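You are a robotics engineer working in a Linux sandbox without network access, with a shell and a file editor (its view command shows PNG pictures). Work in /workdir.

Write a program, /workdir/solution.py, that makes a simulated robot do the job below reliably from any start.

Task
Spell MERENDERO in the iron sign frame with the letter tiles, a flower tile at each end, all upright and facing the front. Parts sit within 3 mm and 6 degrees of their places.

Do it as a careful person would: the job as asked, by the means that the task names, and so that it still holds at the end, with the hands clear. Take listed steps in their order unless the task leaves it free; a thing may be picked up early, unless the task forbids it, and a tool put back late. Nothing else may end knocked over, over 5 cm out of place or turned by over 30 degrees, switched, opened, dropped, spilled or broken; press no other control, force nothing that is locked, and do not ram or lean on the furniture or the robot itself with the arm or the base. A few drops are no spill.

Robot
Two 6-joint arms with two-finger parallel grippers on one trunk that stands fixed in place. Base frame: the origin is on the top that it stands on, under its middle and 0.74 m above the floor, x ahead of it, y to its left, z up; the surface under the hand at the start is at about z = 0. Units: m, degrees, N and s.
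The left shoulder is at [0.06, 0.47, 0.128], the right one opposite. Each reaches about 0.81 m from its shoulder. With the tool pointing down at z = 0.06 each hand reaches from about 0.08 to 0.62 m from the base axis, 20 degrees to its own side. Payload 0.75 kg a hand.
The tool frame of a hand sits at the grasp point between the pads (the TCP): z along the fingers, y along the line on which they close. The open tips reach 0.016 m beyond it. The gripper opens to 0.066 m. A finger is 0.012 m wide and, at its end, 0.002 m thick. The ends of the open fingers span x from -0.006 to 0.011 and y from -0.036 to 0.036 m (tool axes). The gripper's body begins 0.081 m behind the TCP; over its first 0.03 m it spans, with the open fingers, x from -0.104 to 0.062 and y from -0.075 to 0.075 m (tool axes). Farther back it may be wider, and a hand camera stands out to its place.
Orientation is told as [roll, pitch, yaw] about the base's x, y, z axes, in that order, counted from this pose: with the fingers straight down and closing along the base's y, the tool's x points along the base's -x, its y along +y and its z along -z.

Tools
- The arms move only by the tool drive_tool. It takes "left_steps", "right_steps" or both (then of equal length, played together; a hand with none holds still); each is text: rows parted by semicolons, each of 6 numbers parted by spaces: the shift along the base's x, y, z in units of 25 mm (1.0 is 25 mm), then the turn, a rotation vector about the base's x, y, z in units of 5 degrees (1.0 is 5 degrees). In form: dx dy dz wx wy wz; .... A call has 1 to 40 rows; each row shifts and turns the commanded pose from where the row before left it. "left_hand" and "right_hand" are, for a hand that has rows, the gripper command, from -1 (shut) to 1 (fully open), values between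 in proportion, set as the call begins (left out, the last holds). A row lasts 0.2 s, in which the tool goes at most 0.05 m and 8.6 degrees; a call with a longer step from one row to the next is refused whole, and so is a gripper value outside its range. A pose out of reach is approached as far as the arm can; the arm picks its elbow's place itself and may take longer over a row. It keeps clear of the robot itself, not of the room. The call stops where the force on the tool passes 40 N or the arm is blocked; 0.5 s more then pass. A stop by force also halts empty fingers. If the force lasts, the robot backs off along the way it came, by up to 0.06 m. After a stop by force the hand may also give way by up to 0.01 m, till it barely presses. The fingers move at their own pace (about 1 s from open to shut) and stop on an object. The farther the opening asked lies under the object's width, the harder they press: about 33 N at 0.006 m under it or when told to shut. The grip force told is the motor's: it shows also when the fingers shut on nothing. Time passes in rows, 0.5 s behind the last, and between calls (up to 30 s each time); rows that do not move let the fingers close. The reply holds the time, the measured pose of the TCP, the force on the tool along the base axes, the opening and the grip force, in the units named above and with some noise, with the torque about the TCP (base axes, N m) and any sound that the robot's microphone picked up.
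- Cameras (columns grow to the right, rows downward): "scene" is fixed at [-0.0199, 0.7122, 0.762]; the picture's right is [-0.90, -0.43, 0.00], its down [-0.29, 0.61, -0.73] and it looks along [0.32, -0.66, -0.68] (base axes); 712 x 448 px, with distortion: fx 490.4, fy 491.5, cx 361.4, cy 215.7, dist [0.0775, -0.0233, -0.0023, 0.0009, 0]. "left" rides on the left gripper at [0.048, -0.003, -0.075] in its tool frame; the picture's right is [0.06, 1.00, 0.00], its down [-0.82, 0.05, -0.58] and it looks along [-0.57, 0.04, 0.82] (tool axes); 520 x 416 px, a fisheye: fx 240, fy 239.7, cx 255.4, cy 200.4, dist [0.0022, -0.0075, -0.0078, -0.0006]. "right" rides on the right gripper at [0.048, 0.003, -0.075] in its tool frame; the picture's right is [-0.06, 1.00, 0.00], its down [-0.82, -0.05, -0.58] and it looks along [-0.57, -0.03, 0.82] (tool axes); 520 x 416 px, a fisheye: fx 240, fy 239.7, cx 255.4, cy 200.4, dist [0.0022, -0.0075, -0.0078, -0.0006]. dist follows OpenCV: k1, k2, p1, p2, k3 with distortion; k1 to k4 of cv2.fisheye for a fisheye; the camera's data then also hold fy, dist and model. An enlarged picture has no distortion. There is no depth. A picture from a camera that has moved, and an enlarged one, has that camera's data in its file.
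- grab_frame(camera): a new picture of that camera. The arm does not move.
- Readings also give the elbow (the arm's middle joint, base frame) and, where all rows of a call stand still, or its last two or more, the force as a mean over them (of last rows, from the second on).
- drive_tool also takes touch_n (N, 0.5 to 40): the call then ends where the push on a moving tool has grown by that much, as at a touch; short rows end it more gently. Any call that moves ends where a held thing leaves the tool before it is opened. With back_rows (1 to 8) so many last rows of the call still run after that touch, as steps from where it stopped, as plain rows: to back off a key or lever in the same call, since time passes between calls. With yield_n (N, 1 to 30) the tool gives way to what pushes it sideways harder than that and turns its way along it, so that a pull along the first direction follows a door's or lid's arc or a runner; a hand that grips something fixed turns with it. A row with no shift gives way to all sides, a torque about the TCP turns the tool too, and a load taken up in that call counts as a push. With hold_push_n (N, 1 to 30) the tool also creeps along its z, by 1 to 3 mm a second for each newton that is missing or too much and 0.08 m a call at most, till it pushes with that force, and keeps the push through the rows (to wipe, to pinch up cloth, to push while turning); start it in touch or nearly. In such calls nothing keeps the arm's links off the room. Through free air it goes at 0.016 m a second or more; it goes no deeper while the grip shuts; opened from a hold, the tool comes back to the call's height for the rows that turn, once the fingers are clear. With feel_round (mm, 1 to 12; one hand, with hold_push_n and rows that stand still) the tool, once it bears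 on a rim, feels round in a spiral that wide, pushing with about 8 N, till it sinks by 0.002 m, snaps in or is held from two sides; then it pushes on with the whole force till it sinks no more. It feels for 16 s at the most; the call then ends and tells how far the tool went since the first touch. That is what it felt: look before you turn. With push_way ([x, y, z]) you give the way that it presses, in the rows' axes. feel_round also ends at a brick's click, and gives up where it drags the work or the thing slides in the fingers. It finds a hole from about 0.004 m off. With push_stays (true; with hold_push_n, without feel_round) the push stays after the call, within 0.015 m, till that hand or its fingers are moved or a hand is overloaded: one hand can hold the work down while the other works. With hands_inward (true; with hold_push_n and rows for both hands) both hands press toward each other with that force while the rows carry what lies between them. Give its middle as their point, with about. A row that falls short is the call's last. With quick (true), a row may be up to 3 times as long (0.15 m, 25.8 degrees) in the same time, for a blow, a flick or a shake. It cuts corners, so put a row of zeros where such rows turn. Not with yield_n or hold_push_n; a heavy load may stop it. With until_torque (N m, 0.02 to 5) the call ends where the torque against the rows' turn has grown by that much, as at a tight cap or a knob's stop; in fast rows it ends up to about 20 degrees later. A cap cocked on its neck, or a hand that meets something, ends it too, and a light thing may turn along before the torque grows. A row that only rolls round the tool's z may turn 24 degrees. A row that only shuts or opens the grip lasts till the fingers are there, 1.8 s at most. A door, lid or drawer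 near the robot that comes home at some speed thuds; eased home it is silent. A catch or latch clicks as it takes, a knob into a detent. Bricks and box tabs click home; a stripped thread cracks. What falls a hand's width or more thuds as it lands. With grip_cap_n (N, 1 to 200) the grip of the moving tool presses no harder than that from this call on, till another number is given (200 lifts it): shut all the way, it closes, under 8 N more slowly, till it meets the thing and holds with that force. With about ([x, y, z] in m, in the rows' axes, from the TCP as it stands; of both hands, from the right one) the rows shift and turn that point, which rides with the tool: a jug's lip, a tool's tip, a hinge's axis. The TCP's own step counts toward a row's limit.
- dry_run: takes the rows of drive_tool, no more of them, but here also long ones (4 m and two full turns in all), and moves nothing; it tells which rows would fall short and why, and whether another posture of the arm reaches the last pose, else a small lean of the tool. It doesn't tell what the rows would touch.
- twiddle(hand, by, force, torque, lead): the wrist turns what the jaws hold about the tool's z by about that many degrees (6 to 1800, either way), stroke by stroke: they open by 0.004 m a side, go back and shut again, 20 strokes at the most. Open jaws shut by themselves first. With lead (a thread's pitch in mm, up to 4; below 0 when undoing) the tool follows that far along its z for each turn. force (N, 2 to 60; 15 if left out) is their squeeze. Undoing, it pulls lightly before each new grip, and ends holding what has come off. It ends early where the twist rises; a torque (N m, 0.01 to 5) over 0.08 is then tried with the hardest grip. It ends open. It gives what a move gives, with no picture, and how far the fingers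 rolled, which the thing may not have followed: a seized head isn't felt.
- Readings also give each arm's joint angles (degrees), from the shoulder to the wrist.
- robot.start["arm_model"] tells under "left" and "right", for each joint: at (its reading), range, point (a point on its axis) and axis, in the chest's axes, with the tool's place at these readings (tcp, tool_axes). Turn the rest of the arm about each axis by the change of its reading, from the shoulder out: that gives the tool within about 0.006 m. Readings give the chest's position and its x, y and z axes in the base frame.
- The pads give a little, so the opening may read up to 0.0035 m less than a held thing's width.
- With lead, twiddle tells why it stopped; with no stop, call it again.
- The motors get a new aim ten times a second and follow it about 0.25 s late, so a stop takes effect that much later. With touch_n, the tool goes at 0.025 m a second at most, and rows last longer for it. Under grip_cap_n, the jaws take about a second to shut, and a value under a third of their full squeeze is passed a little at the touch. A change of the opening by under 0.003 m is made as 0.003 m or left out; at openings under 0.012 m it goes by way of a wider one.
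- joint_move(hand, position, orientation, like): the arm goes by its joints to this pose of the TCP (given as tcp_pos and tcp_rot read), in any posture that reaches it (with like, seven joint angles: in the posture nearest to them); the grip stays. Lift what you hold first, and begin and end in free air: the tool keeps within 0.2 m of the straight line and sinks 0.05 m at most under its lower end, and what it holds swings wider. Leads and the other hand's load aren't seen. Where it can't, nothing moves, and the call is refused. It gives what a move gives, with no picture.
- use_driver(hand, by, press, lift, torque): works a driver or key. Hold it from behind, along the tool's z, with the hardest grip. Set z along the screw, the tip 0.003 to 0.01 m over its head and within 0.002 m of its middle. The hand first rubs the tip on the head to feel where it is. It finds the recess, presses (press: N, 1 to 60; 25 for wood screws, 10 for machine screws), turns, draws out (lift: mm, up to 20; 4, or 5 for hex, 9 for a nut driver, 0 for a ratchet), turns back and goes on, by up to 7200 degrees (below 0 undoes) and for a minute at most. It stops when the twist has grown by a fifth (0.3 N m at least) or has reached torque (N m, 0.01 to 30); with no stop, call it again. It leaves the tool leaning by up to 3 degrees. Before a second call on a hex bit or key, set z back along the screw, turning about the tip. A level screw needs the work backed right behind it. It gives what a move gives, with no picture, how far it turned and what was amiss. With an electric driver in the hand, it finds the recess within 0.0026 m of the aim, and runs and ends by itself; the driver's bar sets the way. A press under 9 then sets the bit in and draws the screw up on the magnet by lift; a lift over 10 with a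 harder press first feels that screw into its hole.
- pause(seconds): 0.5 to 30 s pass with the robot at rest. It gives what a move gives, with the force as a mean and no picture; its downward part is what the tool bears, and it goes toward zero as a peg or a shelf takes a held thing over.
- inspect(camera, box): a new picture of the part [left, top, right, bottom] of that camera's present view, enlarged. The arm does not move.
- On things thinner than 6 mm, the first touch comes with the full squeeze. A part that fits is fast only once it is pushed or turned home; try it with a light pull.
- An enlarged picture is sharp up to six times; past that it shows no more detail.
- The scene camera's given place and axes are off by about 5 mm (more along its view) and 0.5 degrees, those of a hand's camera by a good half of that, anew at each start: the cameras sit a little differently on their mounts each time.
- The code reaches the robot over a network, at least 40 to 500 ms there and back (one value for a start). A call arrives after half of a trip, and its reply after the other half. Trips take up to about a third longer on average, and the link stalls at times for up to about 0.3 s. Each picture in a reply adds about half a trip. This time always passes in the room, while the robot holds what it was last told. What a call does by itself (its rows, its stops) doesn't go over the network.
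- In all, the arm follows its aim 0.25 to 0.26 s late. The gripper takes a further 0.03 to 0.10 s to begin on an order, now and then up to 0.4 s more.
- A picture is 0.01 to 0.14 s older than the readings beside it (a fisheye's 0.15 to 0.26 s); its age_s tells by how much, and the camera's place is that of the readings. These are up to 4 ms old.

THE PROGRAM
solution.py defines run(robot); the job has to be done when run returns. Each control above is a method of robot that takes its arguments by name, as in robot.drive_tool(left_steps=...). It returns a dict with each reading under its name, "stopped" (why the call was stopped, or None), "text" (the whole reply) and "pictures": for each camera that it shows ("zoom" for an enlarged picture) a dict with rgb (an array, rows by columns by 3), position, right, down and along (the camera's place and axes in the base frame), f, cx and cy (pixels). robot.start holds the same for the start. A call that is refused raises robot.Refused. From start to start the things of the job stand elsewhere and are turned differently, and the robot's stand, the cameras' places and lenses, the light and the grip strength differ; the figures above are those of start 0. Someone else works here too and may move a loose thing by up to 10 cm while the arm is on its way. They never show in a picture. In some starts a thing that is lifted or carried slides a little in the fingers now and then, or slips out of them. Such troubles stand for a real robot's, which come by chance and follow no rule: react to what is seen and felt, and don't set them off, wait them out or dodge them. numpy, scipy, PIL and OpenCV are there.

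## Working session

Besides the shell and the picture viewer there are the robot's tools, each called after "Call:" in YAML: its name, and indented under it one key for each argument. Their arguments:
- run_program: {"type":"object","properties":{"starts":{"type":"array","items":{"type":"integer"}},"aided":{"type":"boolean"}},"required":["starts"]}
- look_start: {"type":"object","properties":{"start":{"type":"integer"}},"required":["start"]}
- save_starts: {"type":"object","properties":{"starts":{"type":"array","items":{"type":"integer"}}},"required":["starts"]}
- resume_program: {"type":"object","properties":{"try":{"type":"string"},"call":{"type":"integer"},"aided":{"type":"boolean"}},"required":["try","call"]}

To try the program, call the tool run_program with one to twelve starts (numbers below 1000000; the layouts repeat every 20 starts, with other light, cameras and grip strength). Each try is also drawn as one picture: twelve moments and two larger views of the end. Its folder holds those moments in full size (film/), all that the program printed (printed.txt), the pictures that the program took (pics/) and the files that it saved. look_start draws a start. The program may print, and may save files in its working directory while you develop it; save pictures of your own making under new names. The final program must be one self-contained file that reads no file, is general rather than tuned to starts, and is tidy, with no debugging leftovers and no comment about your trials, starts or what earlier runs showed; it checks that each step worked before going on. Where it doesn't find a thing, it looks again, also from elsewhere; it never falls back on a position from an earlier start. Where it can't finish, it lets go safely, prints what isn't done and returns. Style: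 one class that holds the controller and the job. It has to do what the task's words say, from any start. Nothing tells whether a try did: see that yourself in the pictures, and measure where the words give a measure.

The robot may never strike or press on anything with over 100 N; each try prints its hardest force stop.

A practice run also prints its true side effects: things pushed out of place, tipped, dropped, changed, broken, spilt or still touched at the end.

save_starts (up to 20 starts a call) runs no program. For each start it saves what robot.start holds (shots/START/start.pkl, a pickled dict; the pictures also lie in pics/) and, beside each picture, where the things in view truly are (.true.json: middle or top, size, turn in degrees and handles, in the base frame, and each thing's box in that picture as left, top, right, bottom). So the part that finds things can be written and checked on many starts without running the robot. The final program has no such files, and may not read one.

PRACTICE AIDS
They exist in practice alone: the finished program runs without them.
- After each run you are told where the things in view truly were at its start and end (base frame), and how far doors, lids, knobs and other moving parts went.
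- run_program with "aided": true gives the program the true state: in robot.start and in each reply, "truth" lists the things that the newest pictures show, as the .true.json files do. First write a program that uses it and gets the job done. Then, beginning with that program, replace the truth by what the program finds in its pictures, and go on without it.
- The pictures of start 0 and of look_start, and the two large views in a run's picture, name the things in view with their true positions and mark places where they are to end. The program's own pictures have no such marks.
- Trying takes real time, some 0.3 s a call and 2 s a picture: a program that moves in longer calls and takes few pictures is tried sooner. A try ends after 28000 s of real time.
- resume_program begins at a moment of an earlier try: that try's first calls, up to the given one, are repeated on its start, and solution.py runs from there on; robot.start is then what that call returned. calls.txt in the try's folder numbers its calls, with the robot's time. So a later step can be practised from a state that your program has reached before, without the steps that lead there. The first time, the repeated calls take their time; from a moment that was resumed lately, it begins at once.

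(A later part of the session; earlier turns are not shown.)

```bash
cd /workdir; ls; ls dev; wc -l dev/core.py; cat solution.py
```

```text
__pycache__
dev
mont.py
pics
runs
shots
solution.py
start0
tab.py
__pycache__
core.py
core_bak1.py
core_bak2.py
core_bak3.py
dbg.py
devrun.py
ed.py
edit1.py
edit2.py
ffit.py
fit.py
geo.pkl
geo1.pkl
kin.py
lag.py
lib.py
lines.py
redo.py
rfit.py
show.py
snap.py
t1.py
t10.py
t11.py
t12.py
t13.py
t14.py
t15.py
t16.py
t17.py
t18.py
t19.py
t2.py
t3.py
t4.py
t5.py
t6.py
t7.py
unseen.py
1419 dev/core.py
import sys; sys.path.insert(0,'/workdir/dev')
from devrun import *
def run(robot):
    R=Rec(robot); S=Dbg(R); out=sys.stdout; sys.stdout=open('notes.txt','w',buffering=1)
    try: S.run()
    except Exception as e: traceback.print_exc(file=sys.stdout); print(repr(e),file=out)
    finally: R.save(); sys.stdout=out
```

```bash
cd /workdir; sed -n 1,480p dev/core.py
```

```text
"""Spells MERENDERO, between two flower tiles, in the iron sign frame.

The arms read their own pose only roughly, so the job is steered by sight: edge
models of the frame, racks, tiles and fingers are fitted to every picture, and one
Kalman filter holds the poses of all things together with the errors of the arms
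and cameras. Units are metres and radians.
"""
from itertools import zip_longest
from types import SimpleNamespace as Record

import cv2
import numpy as np
from scipy.linalg import block_diag
from scipy.ndimage import gaussian_filter1d
from scipy.optimize import linear_sum_assignment
from scipy.spatial import ConvexHull
from scipy.spatial.transform import Rotation

SIGN = "*MERENDERO*"
DEG = np.pi / 180
MM = 0.001

# Tiles, frame and racks share one convention: x in reading direction, front at -y, z up.
TILE = np.array([35, 8, 75]) * MM
FOOT = np.array([0, 0, -TILE[2] / 2])
PITCH = 40 * MM
SLOT_FLOOR = 28 * MM
RACK_SIZE = np.array([164, 133, 17]) * MM
FRAME_SIZE = np.array([468, 80, 20]) * MM
RACK_PLACES = [(x * MM, y * MM, 41.5 * MM) for y in (-50, 50) for x in (-52, 0, 52)]

# Log brightness and two log colour ratios against the table top: means, then spreads.
LOOKS = {
    "table": (0.0, 0.0, 0.0, 0.25, 0.035, 0.045),
    "base": (-0.2, 0.39, 0.07, 0.3, 0.06, 0.08),
    "rack": (0.25, 0.24, 0.07, 0.3, 0.04, 0.06),
    "tile": (0.4, 0.12, -0.14, 0.25, 0.045, 0.06),
    "dark": (-1.1, 0.11, -0.2, 0.42, 0.09, 0.09),
}
BLUE_PRINT = (-0.6, -0.18, -0.75, 0.25, 0.15, 0.14)
TABLE, BASE, RACK, WHITE, DARK, UNKNOWN = range(6)

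CELL = 5 * MM
TABLE_GRID = np.moveaxis(np.mgrid[-0.03:0.7:CELL, -0.7:0.7:CELL, 0:1][..., 0], 0, -1)

CRUISE = 0.14  # height above which the hand and its load travel
HOVER = 51 * MM  # lift, from its seat, at which a tile is just clear of the slot's mouth
ENTERED = 37 * MM  # lift below which a tile must be inside the slot
LEAD_IN = 1.3 * MM  # the mouth is bevelled at the front only, so tiles enter this far forward
AJAR = 10 * MM  # how much the fingers open to leave a tile among its neighbours
REACH = 0.595  # farthest distance of the wrist from the shoulder
UPPER_ARM, FOREARM, HAND = 0.3059, 0.3, 0.1997
ELBOW_SET = 11.22 * DEG
JOINT_RANGE = np.array([[-120, -70, 30, -100, 8, -171], [120, 66, 165, 100, 122, 171]]) * DEG
FULL_OPENING = 66 * MM
PINCH = np.array([3.4, 0, 16]) * MM  # middle of the fingertips, in the tool's axes


# ---------------------------------------------------------------- poses

def rigid(position=(0, 0, 0), rotation=np.eye(3)):
    pose = np.eye(4)
    pose[:3, :3], pose[:3, 3] = rotation, position
    return pose


def turn(vector):
    return cv2.Rodrigues(np.asarray(vector, float))[0]


def turn_vector(rotation):
    return Rotation.from_matrix(rotation).as_rotvec()


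def about(axis, angle):
    """Rotation about the x (0), y (1) or z (2) axis."""
    return turn(np.eye(3)[axis] * angle)


def nudge(twist):
    return rigid(twist[:3], turn(twist[3:]))


def inverse(pose):
    return rigid(-pose[:3, 3] @ pose[:3, :3], pose[:3, :3].T)


def adjoint(pose):
    """Takes a twist in a pose's own axes to the axes in which the pose is given."""
    rotation = pose[:3, :3]
    return np.block([[rotation, np.cross(pose[:3, 3], rotation.T).T], [np.zeros((3, 3)), rotation]])


def carry(pose, points):
    return np.asarray(points) @ pose[:3, :3].T + pose[:3, 3]


def raised(pose, height):
    return rigid((0, 0, height)) @ pose


def eased(poses, speed):
    """Poses one row apart along a way through some poses, with a gentle start and end."""
    turns = [turn_vector(a[:3, :3].T @ b[:3, :3]) for a, b in zip(poses, poses[1:])]
    shifts = np.diff([pose[:3, 3] for pose in poses], axis=0)
    marks = np.cumsum(np.r_[0, np.maximum(np.linalg.norm(shifts, axis=1), 0.3 * np.linalg.norm(turns, axis=1)) + 1e-9])
    count = int(marks[-1] / (0.2 * speed)) + 2
    paces = np.minimum(np.minimum(np.arange(count) + 1.5, count - np.arange(count)), 3)
    way = []
    for mark in np.interp(np.cumsum(paces) / paces.sum() * marks[-1], marks, np.arange(len(poses))):
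        k = min(int(mark), len(turns) - 1)
        way.append(rigid(poses[k][:3, 3] + (mark - k) * shifts[k], poses[k][:3, :3] @ turn((mark - k) * turns[k])))
    return way


def unit(vectors):
    return vectors / (np.linalg.norm(vectors, axis=-1, keepdims=True) + 1e-12)


def spread(shift, angle):
    """Six standard deviations from millimetres and degrees, each one value or three."""
    return np.r_[np.ones(3) * shift * MM, np.ones(3) * angle * DEG]


HALF_TURN = rigid(rotation=about(2, np.pi))

# Doubts about a thing's pose.
ON_TABLE = spread((18, 18, 0.2), (0.05, 0.05, 4))
IN_SLOT = spread((0.5, 0.5, 0.3), (0.8, 0.3, 0.8))
IN_RACK = spread((0.5, 0.5, 0.1), (0.7, 0.3, 0.7))


# ---------------------------------------------------------------- arm geometry

WOBBLE = spread(1, 0.2)  # the part of a hand's pose error that no calibration explains


# A joint stops short of its aim by a weighted sum of lag_terms; first guesses of the weights.
LAG = np.array([[0, 0, 0.15, 0], [0, -1.25, 0.2, 0.7], [0, -0.5, 0.25, 0],
                [0, -0.3, 0.15, 0], [0, -0.6, 0.18, 0], [0, 0, 0.17, 0]]) * DEG
LAG_SPREAD = np.outer([0.4, 1, 1, 0.6, 0.6, 0.5], [0.15, 0.4, 0.12, 0.15]) * DEG
JITTER = 0.7 * MM  # scatter of the wrist round its aim


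def lag_terms(levers, heading):
    return np.c_[np.ones(6), levers, heading, heading * np.abs(levers)]


def wobble_kept(change):
    """The share of that error which is still the same after the joints have changed by so much."""
    return np.exp(-np.linalg.norm(change) / (40 * DEG) - 0.002)


def read_pose(reply, name):
    angles = Rotation.from_euler("xyz", reply[name + "_tcp_rot"], degrees=True)
    return rigid(reply[name + "_tcp_pos"], angles.as_matrix() * (-1, 1, -1))


def link_poses(shoulder, q):
    """Poses of the upper arm, the forearm and the tool; the links run along their z."""
    upper = rigid(shoulder, about(2, q[0]) @ about(1, q[1] + ELBOW_SET))
    fore = upper @ rigid((0, 0, UPPER_ARM), about(1, q[2] - ELBOW_SET))
    wrist = fore @ rigid((0, 0, FOREARM), about(2, q[3]) @ about(1, q[4]) @ about(2, q[5]))
    return upper, fore, wrist @ rigid((0, 0, HAND))


def tool_pose(shoulder, q):
    return link_poses(shoulder, q)[2]


def joint_angles(shoulder, tool):
    """Elbow-up joint angles for a tool pose; the arm is straight where it falls short."""
    wrist = tool[:3, 3] - HAND * tool[:3, 2] - shoulder
    span = min(np.linalg.norm(wrist), UPPER_ARM + FOREARM - 1e-6)
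    waist = np.arctan2(wrist[1], wrist[0])
    lean = np.arctan2(np.hypot(*wrist[:2]), wrist[2]) - np.arccos(
        np.clip((UPPER_ARM ** 2 + span ** 2 - FOREARM ** 2) / (2 * UPPER_ARM * span), -1, 1))
    bend = np.arccos(np.clip((span ** 2 - UPPER_ARM ** 2 - FOREARM ** 2) / (2 * UPPER_ARM * FOREARM), -1, 1))
    rest = (about(2, waist) @ about(1, lean + bend)).T @ tool[:3, :3]
    return np.array([waist, lean - ELBOW_SET, bend + ELBOW_SET, np.arctan2(rest[1, 2], rest[0, 2]),
                     np.arccos(np.clip(rest[2, 2], -1, 1)), np.arctan2(rest[2, 1], -rest[2, 0])])


def joint_twists(shoulder, q):
    """The twist about the base's origin that each joint gives the tool, one to a column."""
    upper, fore, tool = link_poses(shoulder, q)
    wrist = carry(tool, (0, 0, -HAND))
    axes = np.array([(0, 0, 1), upper[:3, 1], fore[:3, 1], fore[:3, 2],
                     fore[:3, :3] @ about(2, q[3])[:, 1], tool[:3, 2]])
    return np.c_[np.cross([shoulder, shoulder, fore[:3, 3], wrist, wrist, wrist], axes), axes].T


def rows_between(shoulder, first, last):
    """Rows for drive_tool that take the command from one set of joint angles to another."""
    a, b = tool_pose(shoulder, first), tool_pose(shoulder, last)
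    row = np.r_[(b[:3, 3] - a[:3, 3]) / 0.025, turn_vector(b[:3, :3] @ a[:3, :3].T) / (5 * DEG)]
    if np.linalg.norm(row[:3]) < 1.95 and np.linalg.norm(row[3:]) < 1.68:
        return [row]
    return rows_between(shoulder, first, (first + last) / 2) + rows_between(shoulder, (first + last) / 2, last)


def gravity_levers(shoulder, q):
    """Measures, up to about 1, of the weight that each joint bears."""
    _, fore, tool = link_poses(shoulder, q)
    places = [fore[:3, 3], carry(fore, (0, 0, FOREARM / 2)), carry(tool, (-0.015, 0, -0.6 * HAND))]
    borne = np.array([[0, 0.8, 0, 0, 0, 0], [0, 0.8, 1.6, 0, 0, 0], [0, 1, 2, 12, 12, 12]])
    wrenches = np.c_[np.tile((0, 0, -1), (3, 1)), np.cross(places, (0, 0, -1))]
    return (wrenches @ joint_twists(shoulder, q) * borne).sum(0)


# ---------------------------------------------------------------- shapes

def block(x, y, z):
    return [(a, b, c) for a in x for b in y for c in z]


def solid(corners, look, rounding=0.0, edges=True, top=1.0, side=0.7):
    """A convex body from corners in millimetres, with points along its edges.

    top and side are the expected brightness of its upward and its upright faces.
    """
    corners = np.array(corners, float) * MM
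    hull = ConvexHull(corners)
    lines = []
    for a, neighbours in enumerate(hull.neighbors):
        for k, b in enumerate(neighbours):
            normals = hull.equations[[a, b], :3]
            if edges and b > a and normals[0] @ normals[1] < 0.995:
                start, end = corners[np.delete(hull.simplices[a], k)]
                count = max(1, int(np.linalg.norm(end - start) / MM) - 1)
                along = (np.arange(count)[:, None] + 1) / (count + 1)
                rest = np.r_[unit(end - start), normals.ravel(), rounding * MM, len(lines)]
                lines.append(np.c_[start + along * (end - start), np.tile(rest, (count, 1))])
    planes = np.unique(hull.equations.round(6), axis=0)
    return Record(planes=planes, lines=lines, look=look, shade=(top, side), corners=corners)


def shape(*solids):
    """Solids packed for ray casting. A row of `rim` holds a point on an edge, the edge's
    direction, the normals of its two faces, its rounding and its number."""
    planes = np.tile([0, 0, 0, -1.0], (len(solids), 20, 1))
    for packed, body in zip(planes, solids):
        packed[:len(body.planes)] = body.planes
    lines = [line for body in solids for line in body.lines]
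    rim = np.vstack([np.c_[line[:, :-1], np.full(len(line), k)] for k, line in enumerate(lines)] or [np.zeros((0, 14))])
    bounds = np.array([(body.corners.min(0), body.corners.max(0)) for body in solids])
    return Record(planes=planes, faces=[len(body.planes) for body in solids], rim=rim, bounds=bounds,
                  corners=[body.corners for body in solids],
                  looks=[body.look for body in solids], shades=[body.shade for body in solids])


def frame_shape():
    solids = [solid(block((-234, 234), (-40, 40), (0, 20)), BASE, 2.5, side=0.85),
              solid(block((-222, 222), (-11.8, 11.8), (20, 26)), DARK, 1.5, top=0.7),
              solid(block((-220, 220), (-4.6, 4.6), (26, 28)), DARK, edges=False, top=0.35),
              solid(block((-222, 222), (4.6, 7.6), (26, 72)), DARK, 1),
              solid(block((-222, 222), (-7.6, -4.6), (26, 30.5)), DARK, top=0.7)]
    for x in (np.arange(len(SIGN) + 1) - len(SIGN) / 2) * PITCH / MM:
        rib = block((x - 2, x + 2), (-4.6, 4.6), (28, 67)) + block([x], (-4.6, 4.6), [70])
        flange = block((x - 4.5, x + 4.5), (-7.6, -4.6), (30, 67)) + block((x - 4.5, x + 4.5), [-7.6], [70.2])
        solids += [solid(rib, DARK), solid(flange, DARK)]
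    return shape(*solids)


def finger_shape(side):
    """A finger whose pad lies at y = 0; only its front part has a known outline."""
    waist = block((-14.8, 15.1), (3.6, 18.2), [-20])
    front = block((-1.8, 8.6), [0], [16]) + waist
    back = waist + block((-23, 20), (5.5, 29), [-41]) + block((-30, 23), (7, 29), (-50, -72))
    parts = [solid(np.array(front) * (1, side, 1), DARK, side=1.0),
             solid(np.array(back) * (1, side, 1), UNKNOWN, edges=False)]
    parts[0].lines = [line for line in parts[0].lines if line[:, 2].max() > -15 * MM]
    return shape(*parts)


def bulk(*blocks):
    """Bodies that hide things, but whose outline is not used."""
    return shape(*[solid(block(*sides), UNKNOWN, edges=False) for sides in blocks])


SHAPES = {
    "frame": frame_shape(),
    "rack": shape(solid(block(*np.outer(RACK_SIZE / MM, (-0.5, 0.5)) + [[0], [0], [RACK_SIZE[2] / MM / 2]]), RACK, 1)),
    "tile": shape(solid(block(*np.outer(TILE / MM, (-0.5, 0.5))), WHITE, 1.1, side=0.8)),
    "table": shape(solid(block((-60, 680), (-720, 720), (-20, 0)), TABLE, edges=False)),
    "finger+": finger_shape(1),
    "finger-": finger_shape(-1),
    "hand": bulk(((-30, 30), (-76, 76), (-100, -72)), ((38, 61), (-12, 12), (-94, -71)),
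                 ((-118, -55), (-27, 27), (-145, -90)), ((-55, 35), (-35, 35), (-225, -100))),
    "link": bulk(((-35, 35), (-40, 40), (-20, 325))),
    "foot": bulk(((-105, 105), (-105, 105), (0, 25)), ((-65, 65), (-65, 65), (0, 160))),
    "mast": bulk(((-50, 50), (-50, 50), (0, 70)), ((-60, 25), (-25, 25), (0, 900))),
}


FRAME_BOXES = np.array([[(-234, -40, 0), (234, 40, 20)], [(-222, -7.6, 20), (222, 7.6, 72)]]) * MM


def skin(kind, spacing):
    """Points spread over the faces of a shape."""
    points = []
    for corners in SHAPES[kind].corners:
        for a, b, c in corners[ConvexHull(corners).simplices]:
            shares = np.linspace(0, 1, int(max(np.linalg.norm([a - b, b - c, c - a], axis=1)) / spacing) + 2)
            points += [a + u * (b - a) + v * (c - a) for u in shares for v in shares if u + v < 1.001]
    points = np.array(points)
    return points[np.unique(np.round(points / spacing), axis=0, return_index=True)[1]]


SKINS = {"hand": skin("hand", 12 * MM), "finger+": skin("finger+", 4 * MM), "finger-": skin("finger-", 4 * MM),
         "tile": skin("tile", 6 * MM)}


def hand_points(opening):
    """Points on the gripper, and the room that each of them should be left."""
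    points = np.vstack([SKINS["hand"], SKINS["finger+"] + (0, opening / 2, 0), SKINS["finger-"] - (0, opening / 2, 0)])
    return points, np.interp(points[:, 2], (-0.08, -0.03, 0.016), (8 * MM, 2 * MM, 0))


def gaps(boxes, points):
    """Each point's distance, along the nearest face's normal, from the nearest of some boxes."""
    poses, halves = boxes
    local = (points - poses[:, None, :3, 3]) @ poses[:, :3, :3]
    return (np.abs(local) - halves[:, None]).max(2).min(0)


def rim_points(kind, pose, origin, focal, owner):
    """Points, some pixels apart, on the edges that a shape turns toward a camera."""
    rim = SHAPES[kind].rim
    rays = rim[:, :3] - carry(inverse(pose), origin)
    distances = np.linalg.norm(rays, axis=1)
    sides = np.cross(unit(rays), rim[:, 3:6])
    facing = np.c_[(rays * rim[:, 6:9]).sum(1), (rays * rim[:, 9:12]).sum(1)] < 0
    lengths = np.linalg.norm(sides, axis=1) * MM * focal / distances
    outward = rim[:, 6:9] + rim[:, 9:12]
    sides = unit(sides) * np.sign((sides * outward).sum(1))[:, None]
    points = rim[:, :3] + rim[:, 12:13] * (np.where(facing.all(1)[:, None], unit(outward), sides) - outward)
    crosswise = (kind == "frame") & (np.abs(rim[:, 3]) < 0.5)
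    narrow = (kind == "tile") & (np.abs(rim[:, 4]) > 0.5)
    rotation = pose[:3, :3].T
    edges = Record(points=carry(pose, points), rays=unit(rays) @ rotation, distances=distances,
                   sides=sides @ rotation, directions=rim[:, 3:6] @ rotation, owners=np.full(len(rim), owner),
                   lines=rim[:, 13].astype(int) + 1000 * owner, narrow=narrow,
                   ends=crosswise & (np.abs(rim[:, 0]) > 0.23), repeated=crosswise & (np.abs(rim[:, 0]) < 0.21))
    steps = np.where(narrow, 2, 1) * lengths
    return subset(edges, facing.any(1) & (np.diff(np.cumsum(steps) // 5, prepend=0) > 0))


def subset(columns, chosen):
    return Record(**{name: column[chosen] for name, column in vars(columns).items()})


def joined(parts):
    return Record(**{name: np.concatenate([vars(part)[name] for part in parts]) for name in vars(parts[0])})


def cast_rays(scene, origin, rays):
    """Distance, solid (-1 for none) and face normal at which each ray first hits."""
    depth, body, normal = np.full(len(rays), np.inf), np.full(len(rays), -1), np.zeros((len(rays), 3))
    offsets = scene.centres - origin
    ahead = rays @ offsets.T
    near = (offsets ** 2).sum(1) - np.maximum(ahead, 0) ** 2 < scene.radii ** 2
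    for k in np.flatnonzero(near.any(0)):
        planes, which = scene.planes[k], np.flatnonzero(near[:, k])
        slope = rays[which] @ planes[:, :3].T
        reach = -(planes[:, :3] @ origin + planes[:, 3]) / np.where(np.abs(slope) < 1e-12, 1e-12, slope)
        entries = np.where(slope < 0, reach, -np.inf)
        entry = entries.max(1)
        hit = (entry > 0) & (entry < np.where(slope < 0, np.inf, reach).min(1)) & (entry < depth[which])
        depth[which[hit]], body[which[hit]] = entry[hit], k
        normal[which[hit]] = planes[entries[hit].argmax(1), :3]
    return depth, body, normal


# ---------------------------------------------------------------- grasps

def new_grasp(closing, approach, pinch, cost):
    """A pose of the tool in a tile's axes; the fingertips meet at pinch."""
    rotation = np.c_[np.cross(closing, approach), closing, approach]
    width = abs(closing @ TILE)
    return Record(tool=rigid(np.array(pinch) * MM - rotation @ PINCH, rotation), width=width, cost=cost,
                  by_faces=width < 0.02, opening=min(width + 34 * MM, 58 * MM))


def seat(slot, lift=0.0):
    """A tile's pose in a slot, in the frame's axes."""
    return rigid(((slot - (len(SIGN) - 1) / 2) * PITCH, 0, SLOT_FLOOR + TILE[2] / 2 + lift))


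def all_grasps():
    """Tiles are held by their faces; grasps by the edges reach farther and turn fallen tiles."""
    grasps = []
    for side in (1, -1):
        closing = np.array([0, side, 0])
        for lean in (-10, 0, 10, 20, 30, 40, 55, 65):
            approach = turn(-closing * lean * DEG) @ (0, 0, -1)
            grasps.append(new_grasp(closing, approach, (0, 0, 19), ((lean - 8) / 25) ** 2))
        closing = np.array([side, 0, 0])
        for lean in range(-165, 181, 15):
            approach = about(0, lean * DEG) @ (0, 0, -1)
            depth = np.sign(approach[1].round(3)) * max(3 - 5.2 * abs(approach[2]), -0.5)
            for height in ([0] if abs(lean) == 90 else [-28 * np.sign(approach[2])]):
                grasps.append(new_grasp(closing, approach, (0, depth, height), 4 + abs(approach[2])))
    return grasps


GRASPS = all_grasps()
RELAY = 4  # cost of resting a tile on the table to change the arm or the grasp


# ---------------------------------------------------------------- pictures

def camera_pose(picture):
    axes = np.c_[picture["right"], picture["down"], picture["along"]]
    return rigid(picture["position"], Rotation.from_matrix(axes).as_matrix())


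def project(picture, points):
    """Pixels of points given in the camera's axes."""
    x, y, z = np.moveaxis(points, -1, 0)
    if picture.get("model") == "fisheye":
        radius = np.hypot(x, y) + 1e-12
        angle = np.arctan2(radius, z)
        scale = angle * np.polyval([*picture["dist"][::-1], 1], np.minimum(angle, 1.4) ** 2) / radius
        u, v = x * scale, y * scale
    else:
        u, v = x / np.maximum(z, 1e-4), y / np.maximum(z, 1e-4)
        if picture.get("dist") is not None:
            k1, k2, p1, p2, k3 = picture["dist"]
            r2 = np.minimum(u * u + v * v, 1.5)
            gain = np.polyval([k3, k2, k1, 1], r2)
            u, v = (u * gain + 2 * p1 * u * v + p2 * (r2 + 2 * u * u),
                    v * gain + p1 * (r2 + 2 * v * v) + 2 * p2 * u * v)
    return np.stack([picture["cx"] + picture["f"] * u, picture["cy"] + picture.get("fy", picture["f"]) * v], -1)


def in_picture(picture, pixels, border=3):
    height, width = picture["rgb"].shape[:2]
    inside = ((pixels > border) & (pixels < (width - 1 - border, height - 1 - border))).all(-1)
    if picture.get("model") == "fisheye":
        inside &= np.linalg.norm(pixels - (picture["cx"], picture["cy"]), axis=-1) < 0.47 * width - border
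    return inside


def sample(image, pixels):
    """Image values at a two-dimensional array of pixels."""
    pixels = np.clip(pixels, -1e4, 1e4).astype(np.float32)
    return cv2.remap(image, pixels[..., 0], pixels[..., 1], cv2.INTER_LINEAR, borderMode=cv2.BORDER_REPLICATE)


def log_colours(rgb):
    logs = np.log(np.asarray(rgb, np.float32) + 8)
    return np.stack([logs.mean(-1), logs[..., 0] - logs[..., 1], logs[..., 1] - logs[..., 2]], -1)


def plain_colours(logs):
    green = logs[..., 0] + (logs[..., 2] - logs[..., 1]) / 3
    return np.exp(np.stack([green + logs[..., 1], green, green - logs[..., 2]], -1)) - 8


def table_colour(colours, fallback):
    """The green of the table top, which sets a picture's white balance."""
    some = colours.reshape(-1, 3)[::5]
    green = (some[:, 0] > 4) & (np.abs(some[:, 1] + 0.08) < 0.09) & (np.abs(some[:, 2] - 0.25) < 0.14)
    return np.median(some[green], 0) if green.mean() > 0.04 else fallback


def look_shares(colours, table):
    """For each look, and last for none of them, how likely each pixel shows it."""
    *odds, blue = [np.exp(-0.5 * (((colours - table - look[:3]) / look[3:]) ** 2).sum(-1)) / look[3:].prod()
                   for look in np.float32([*LOOKS.values(), BLUE_PRINT])]
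    odds[WHITE] += blue
    odds = np.array(odds + [np.ones_like(blue)], np.float32)
    return odds / odds.sum(0)


def distance_field(area):
    """Each pixel's distance from an area, negative within it, and the slopes of that distance."""
    outside, inside = (cv2.distanceTransform(mask.astype(np.uint8), cv2.DIST_L2, 5) for mask in (~area, area))
    distance = cv2.GaussianBlur(np.clip(outside - inside, -200, 200), (0, 0), 1)
```

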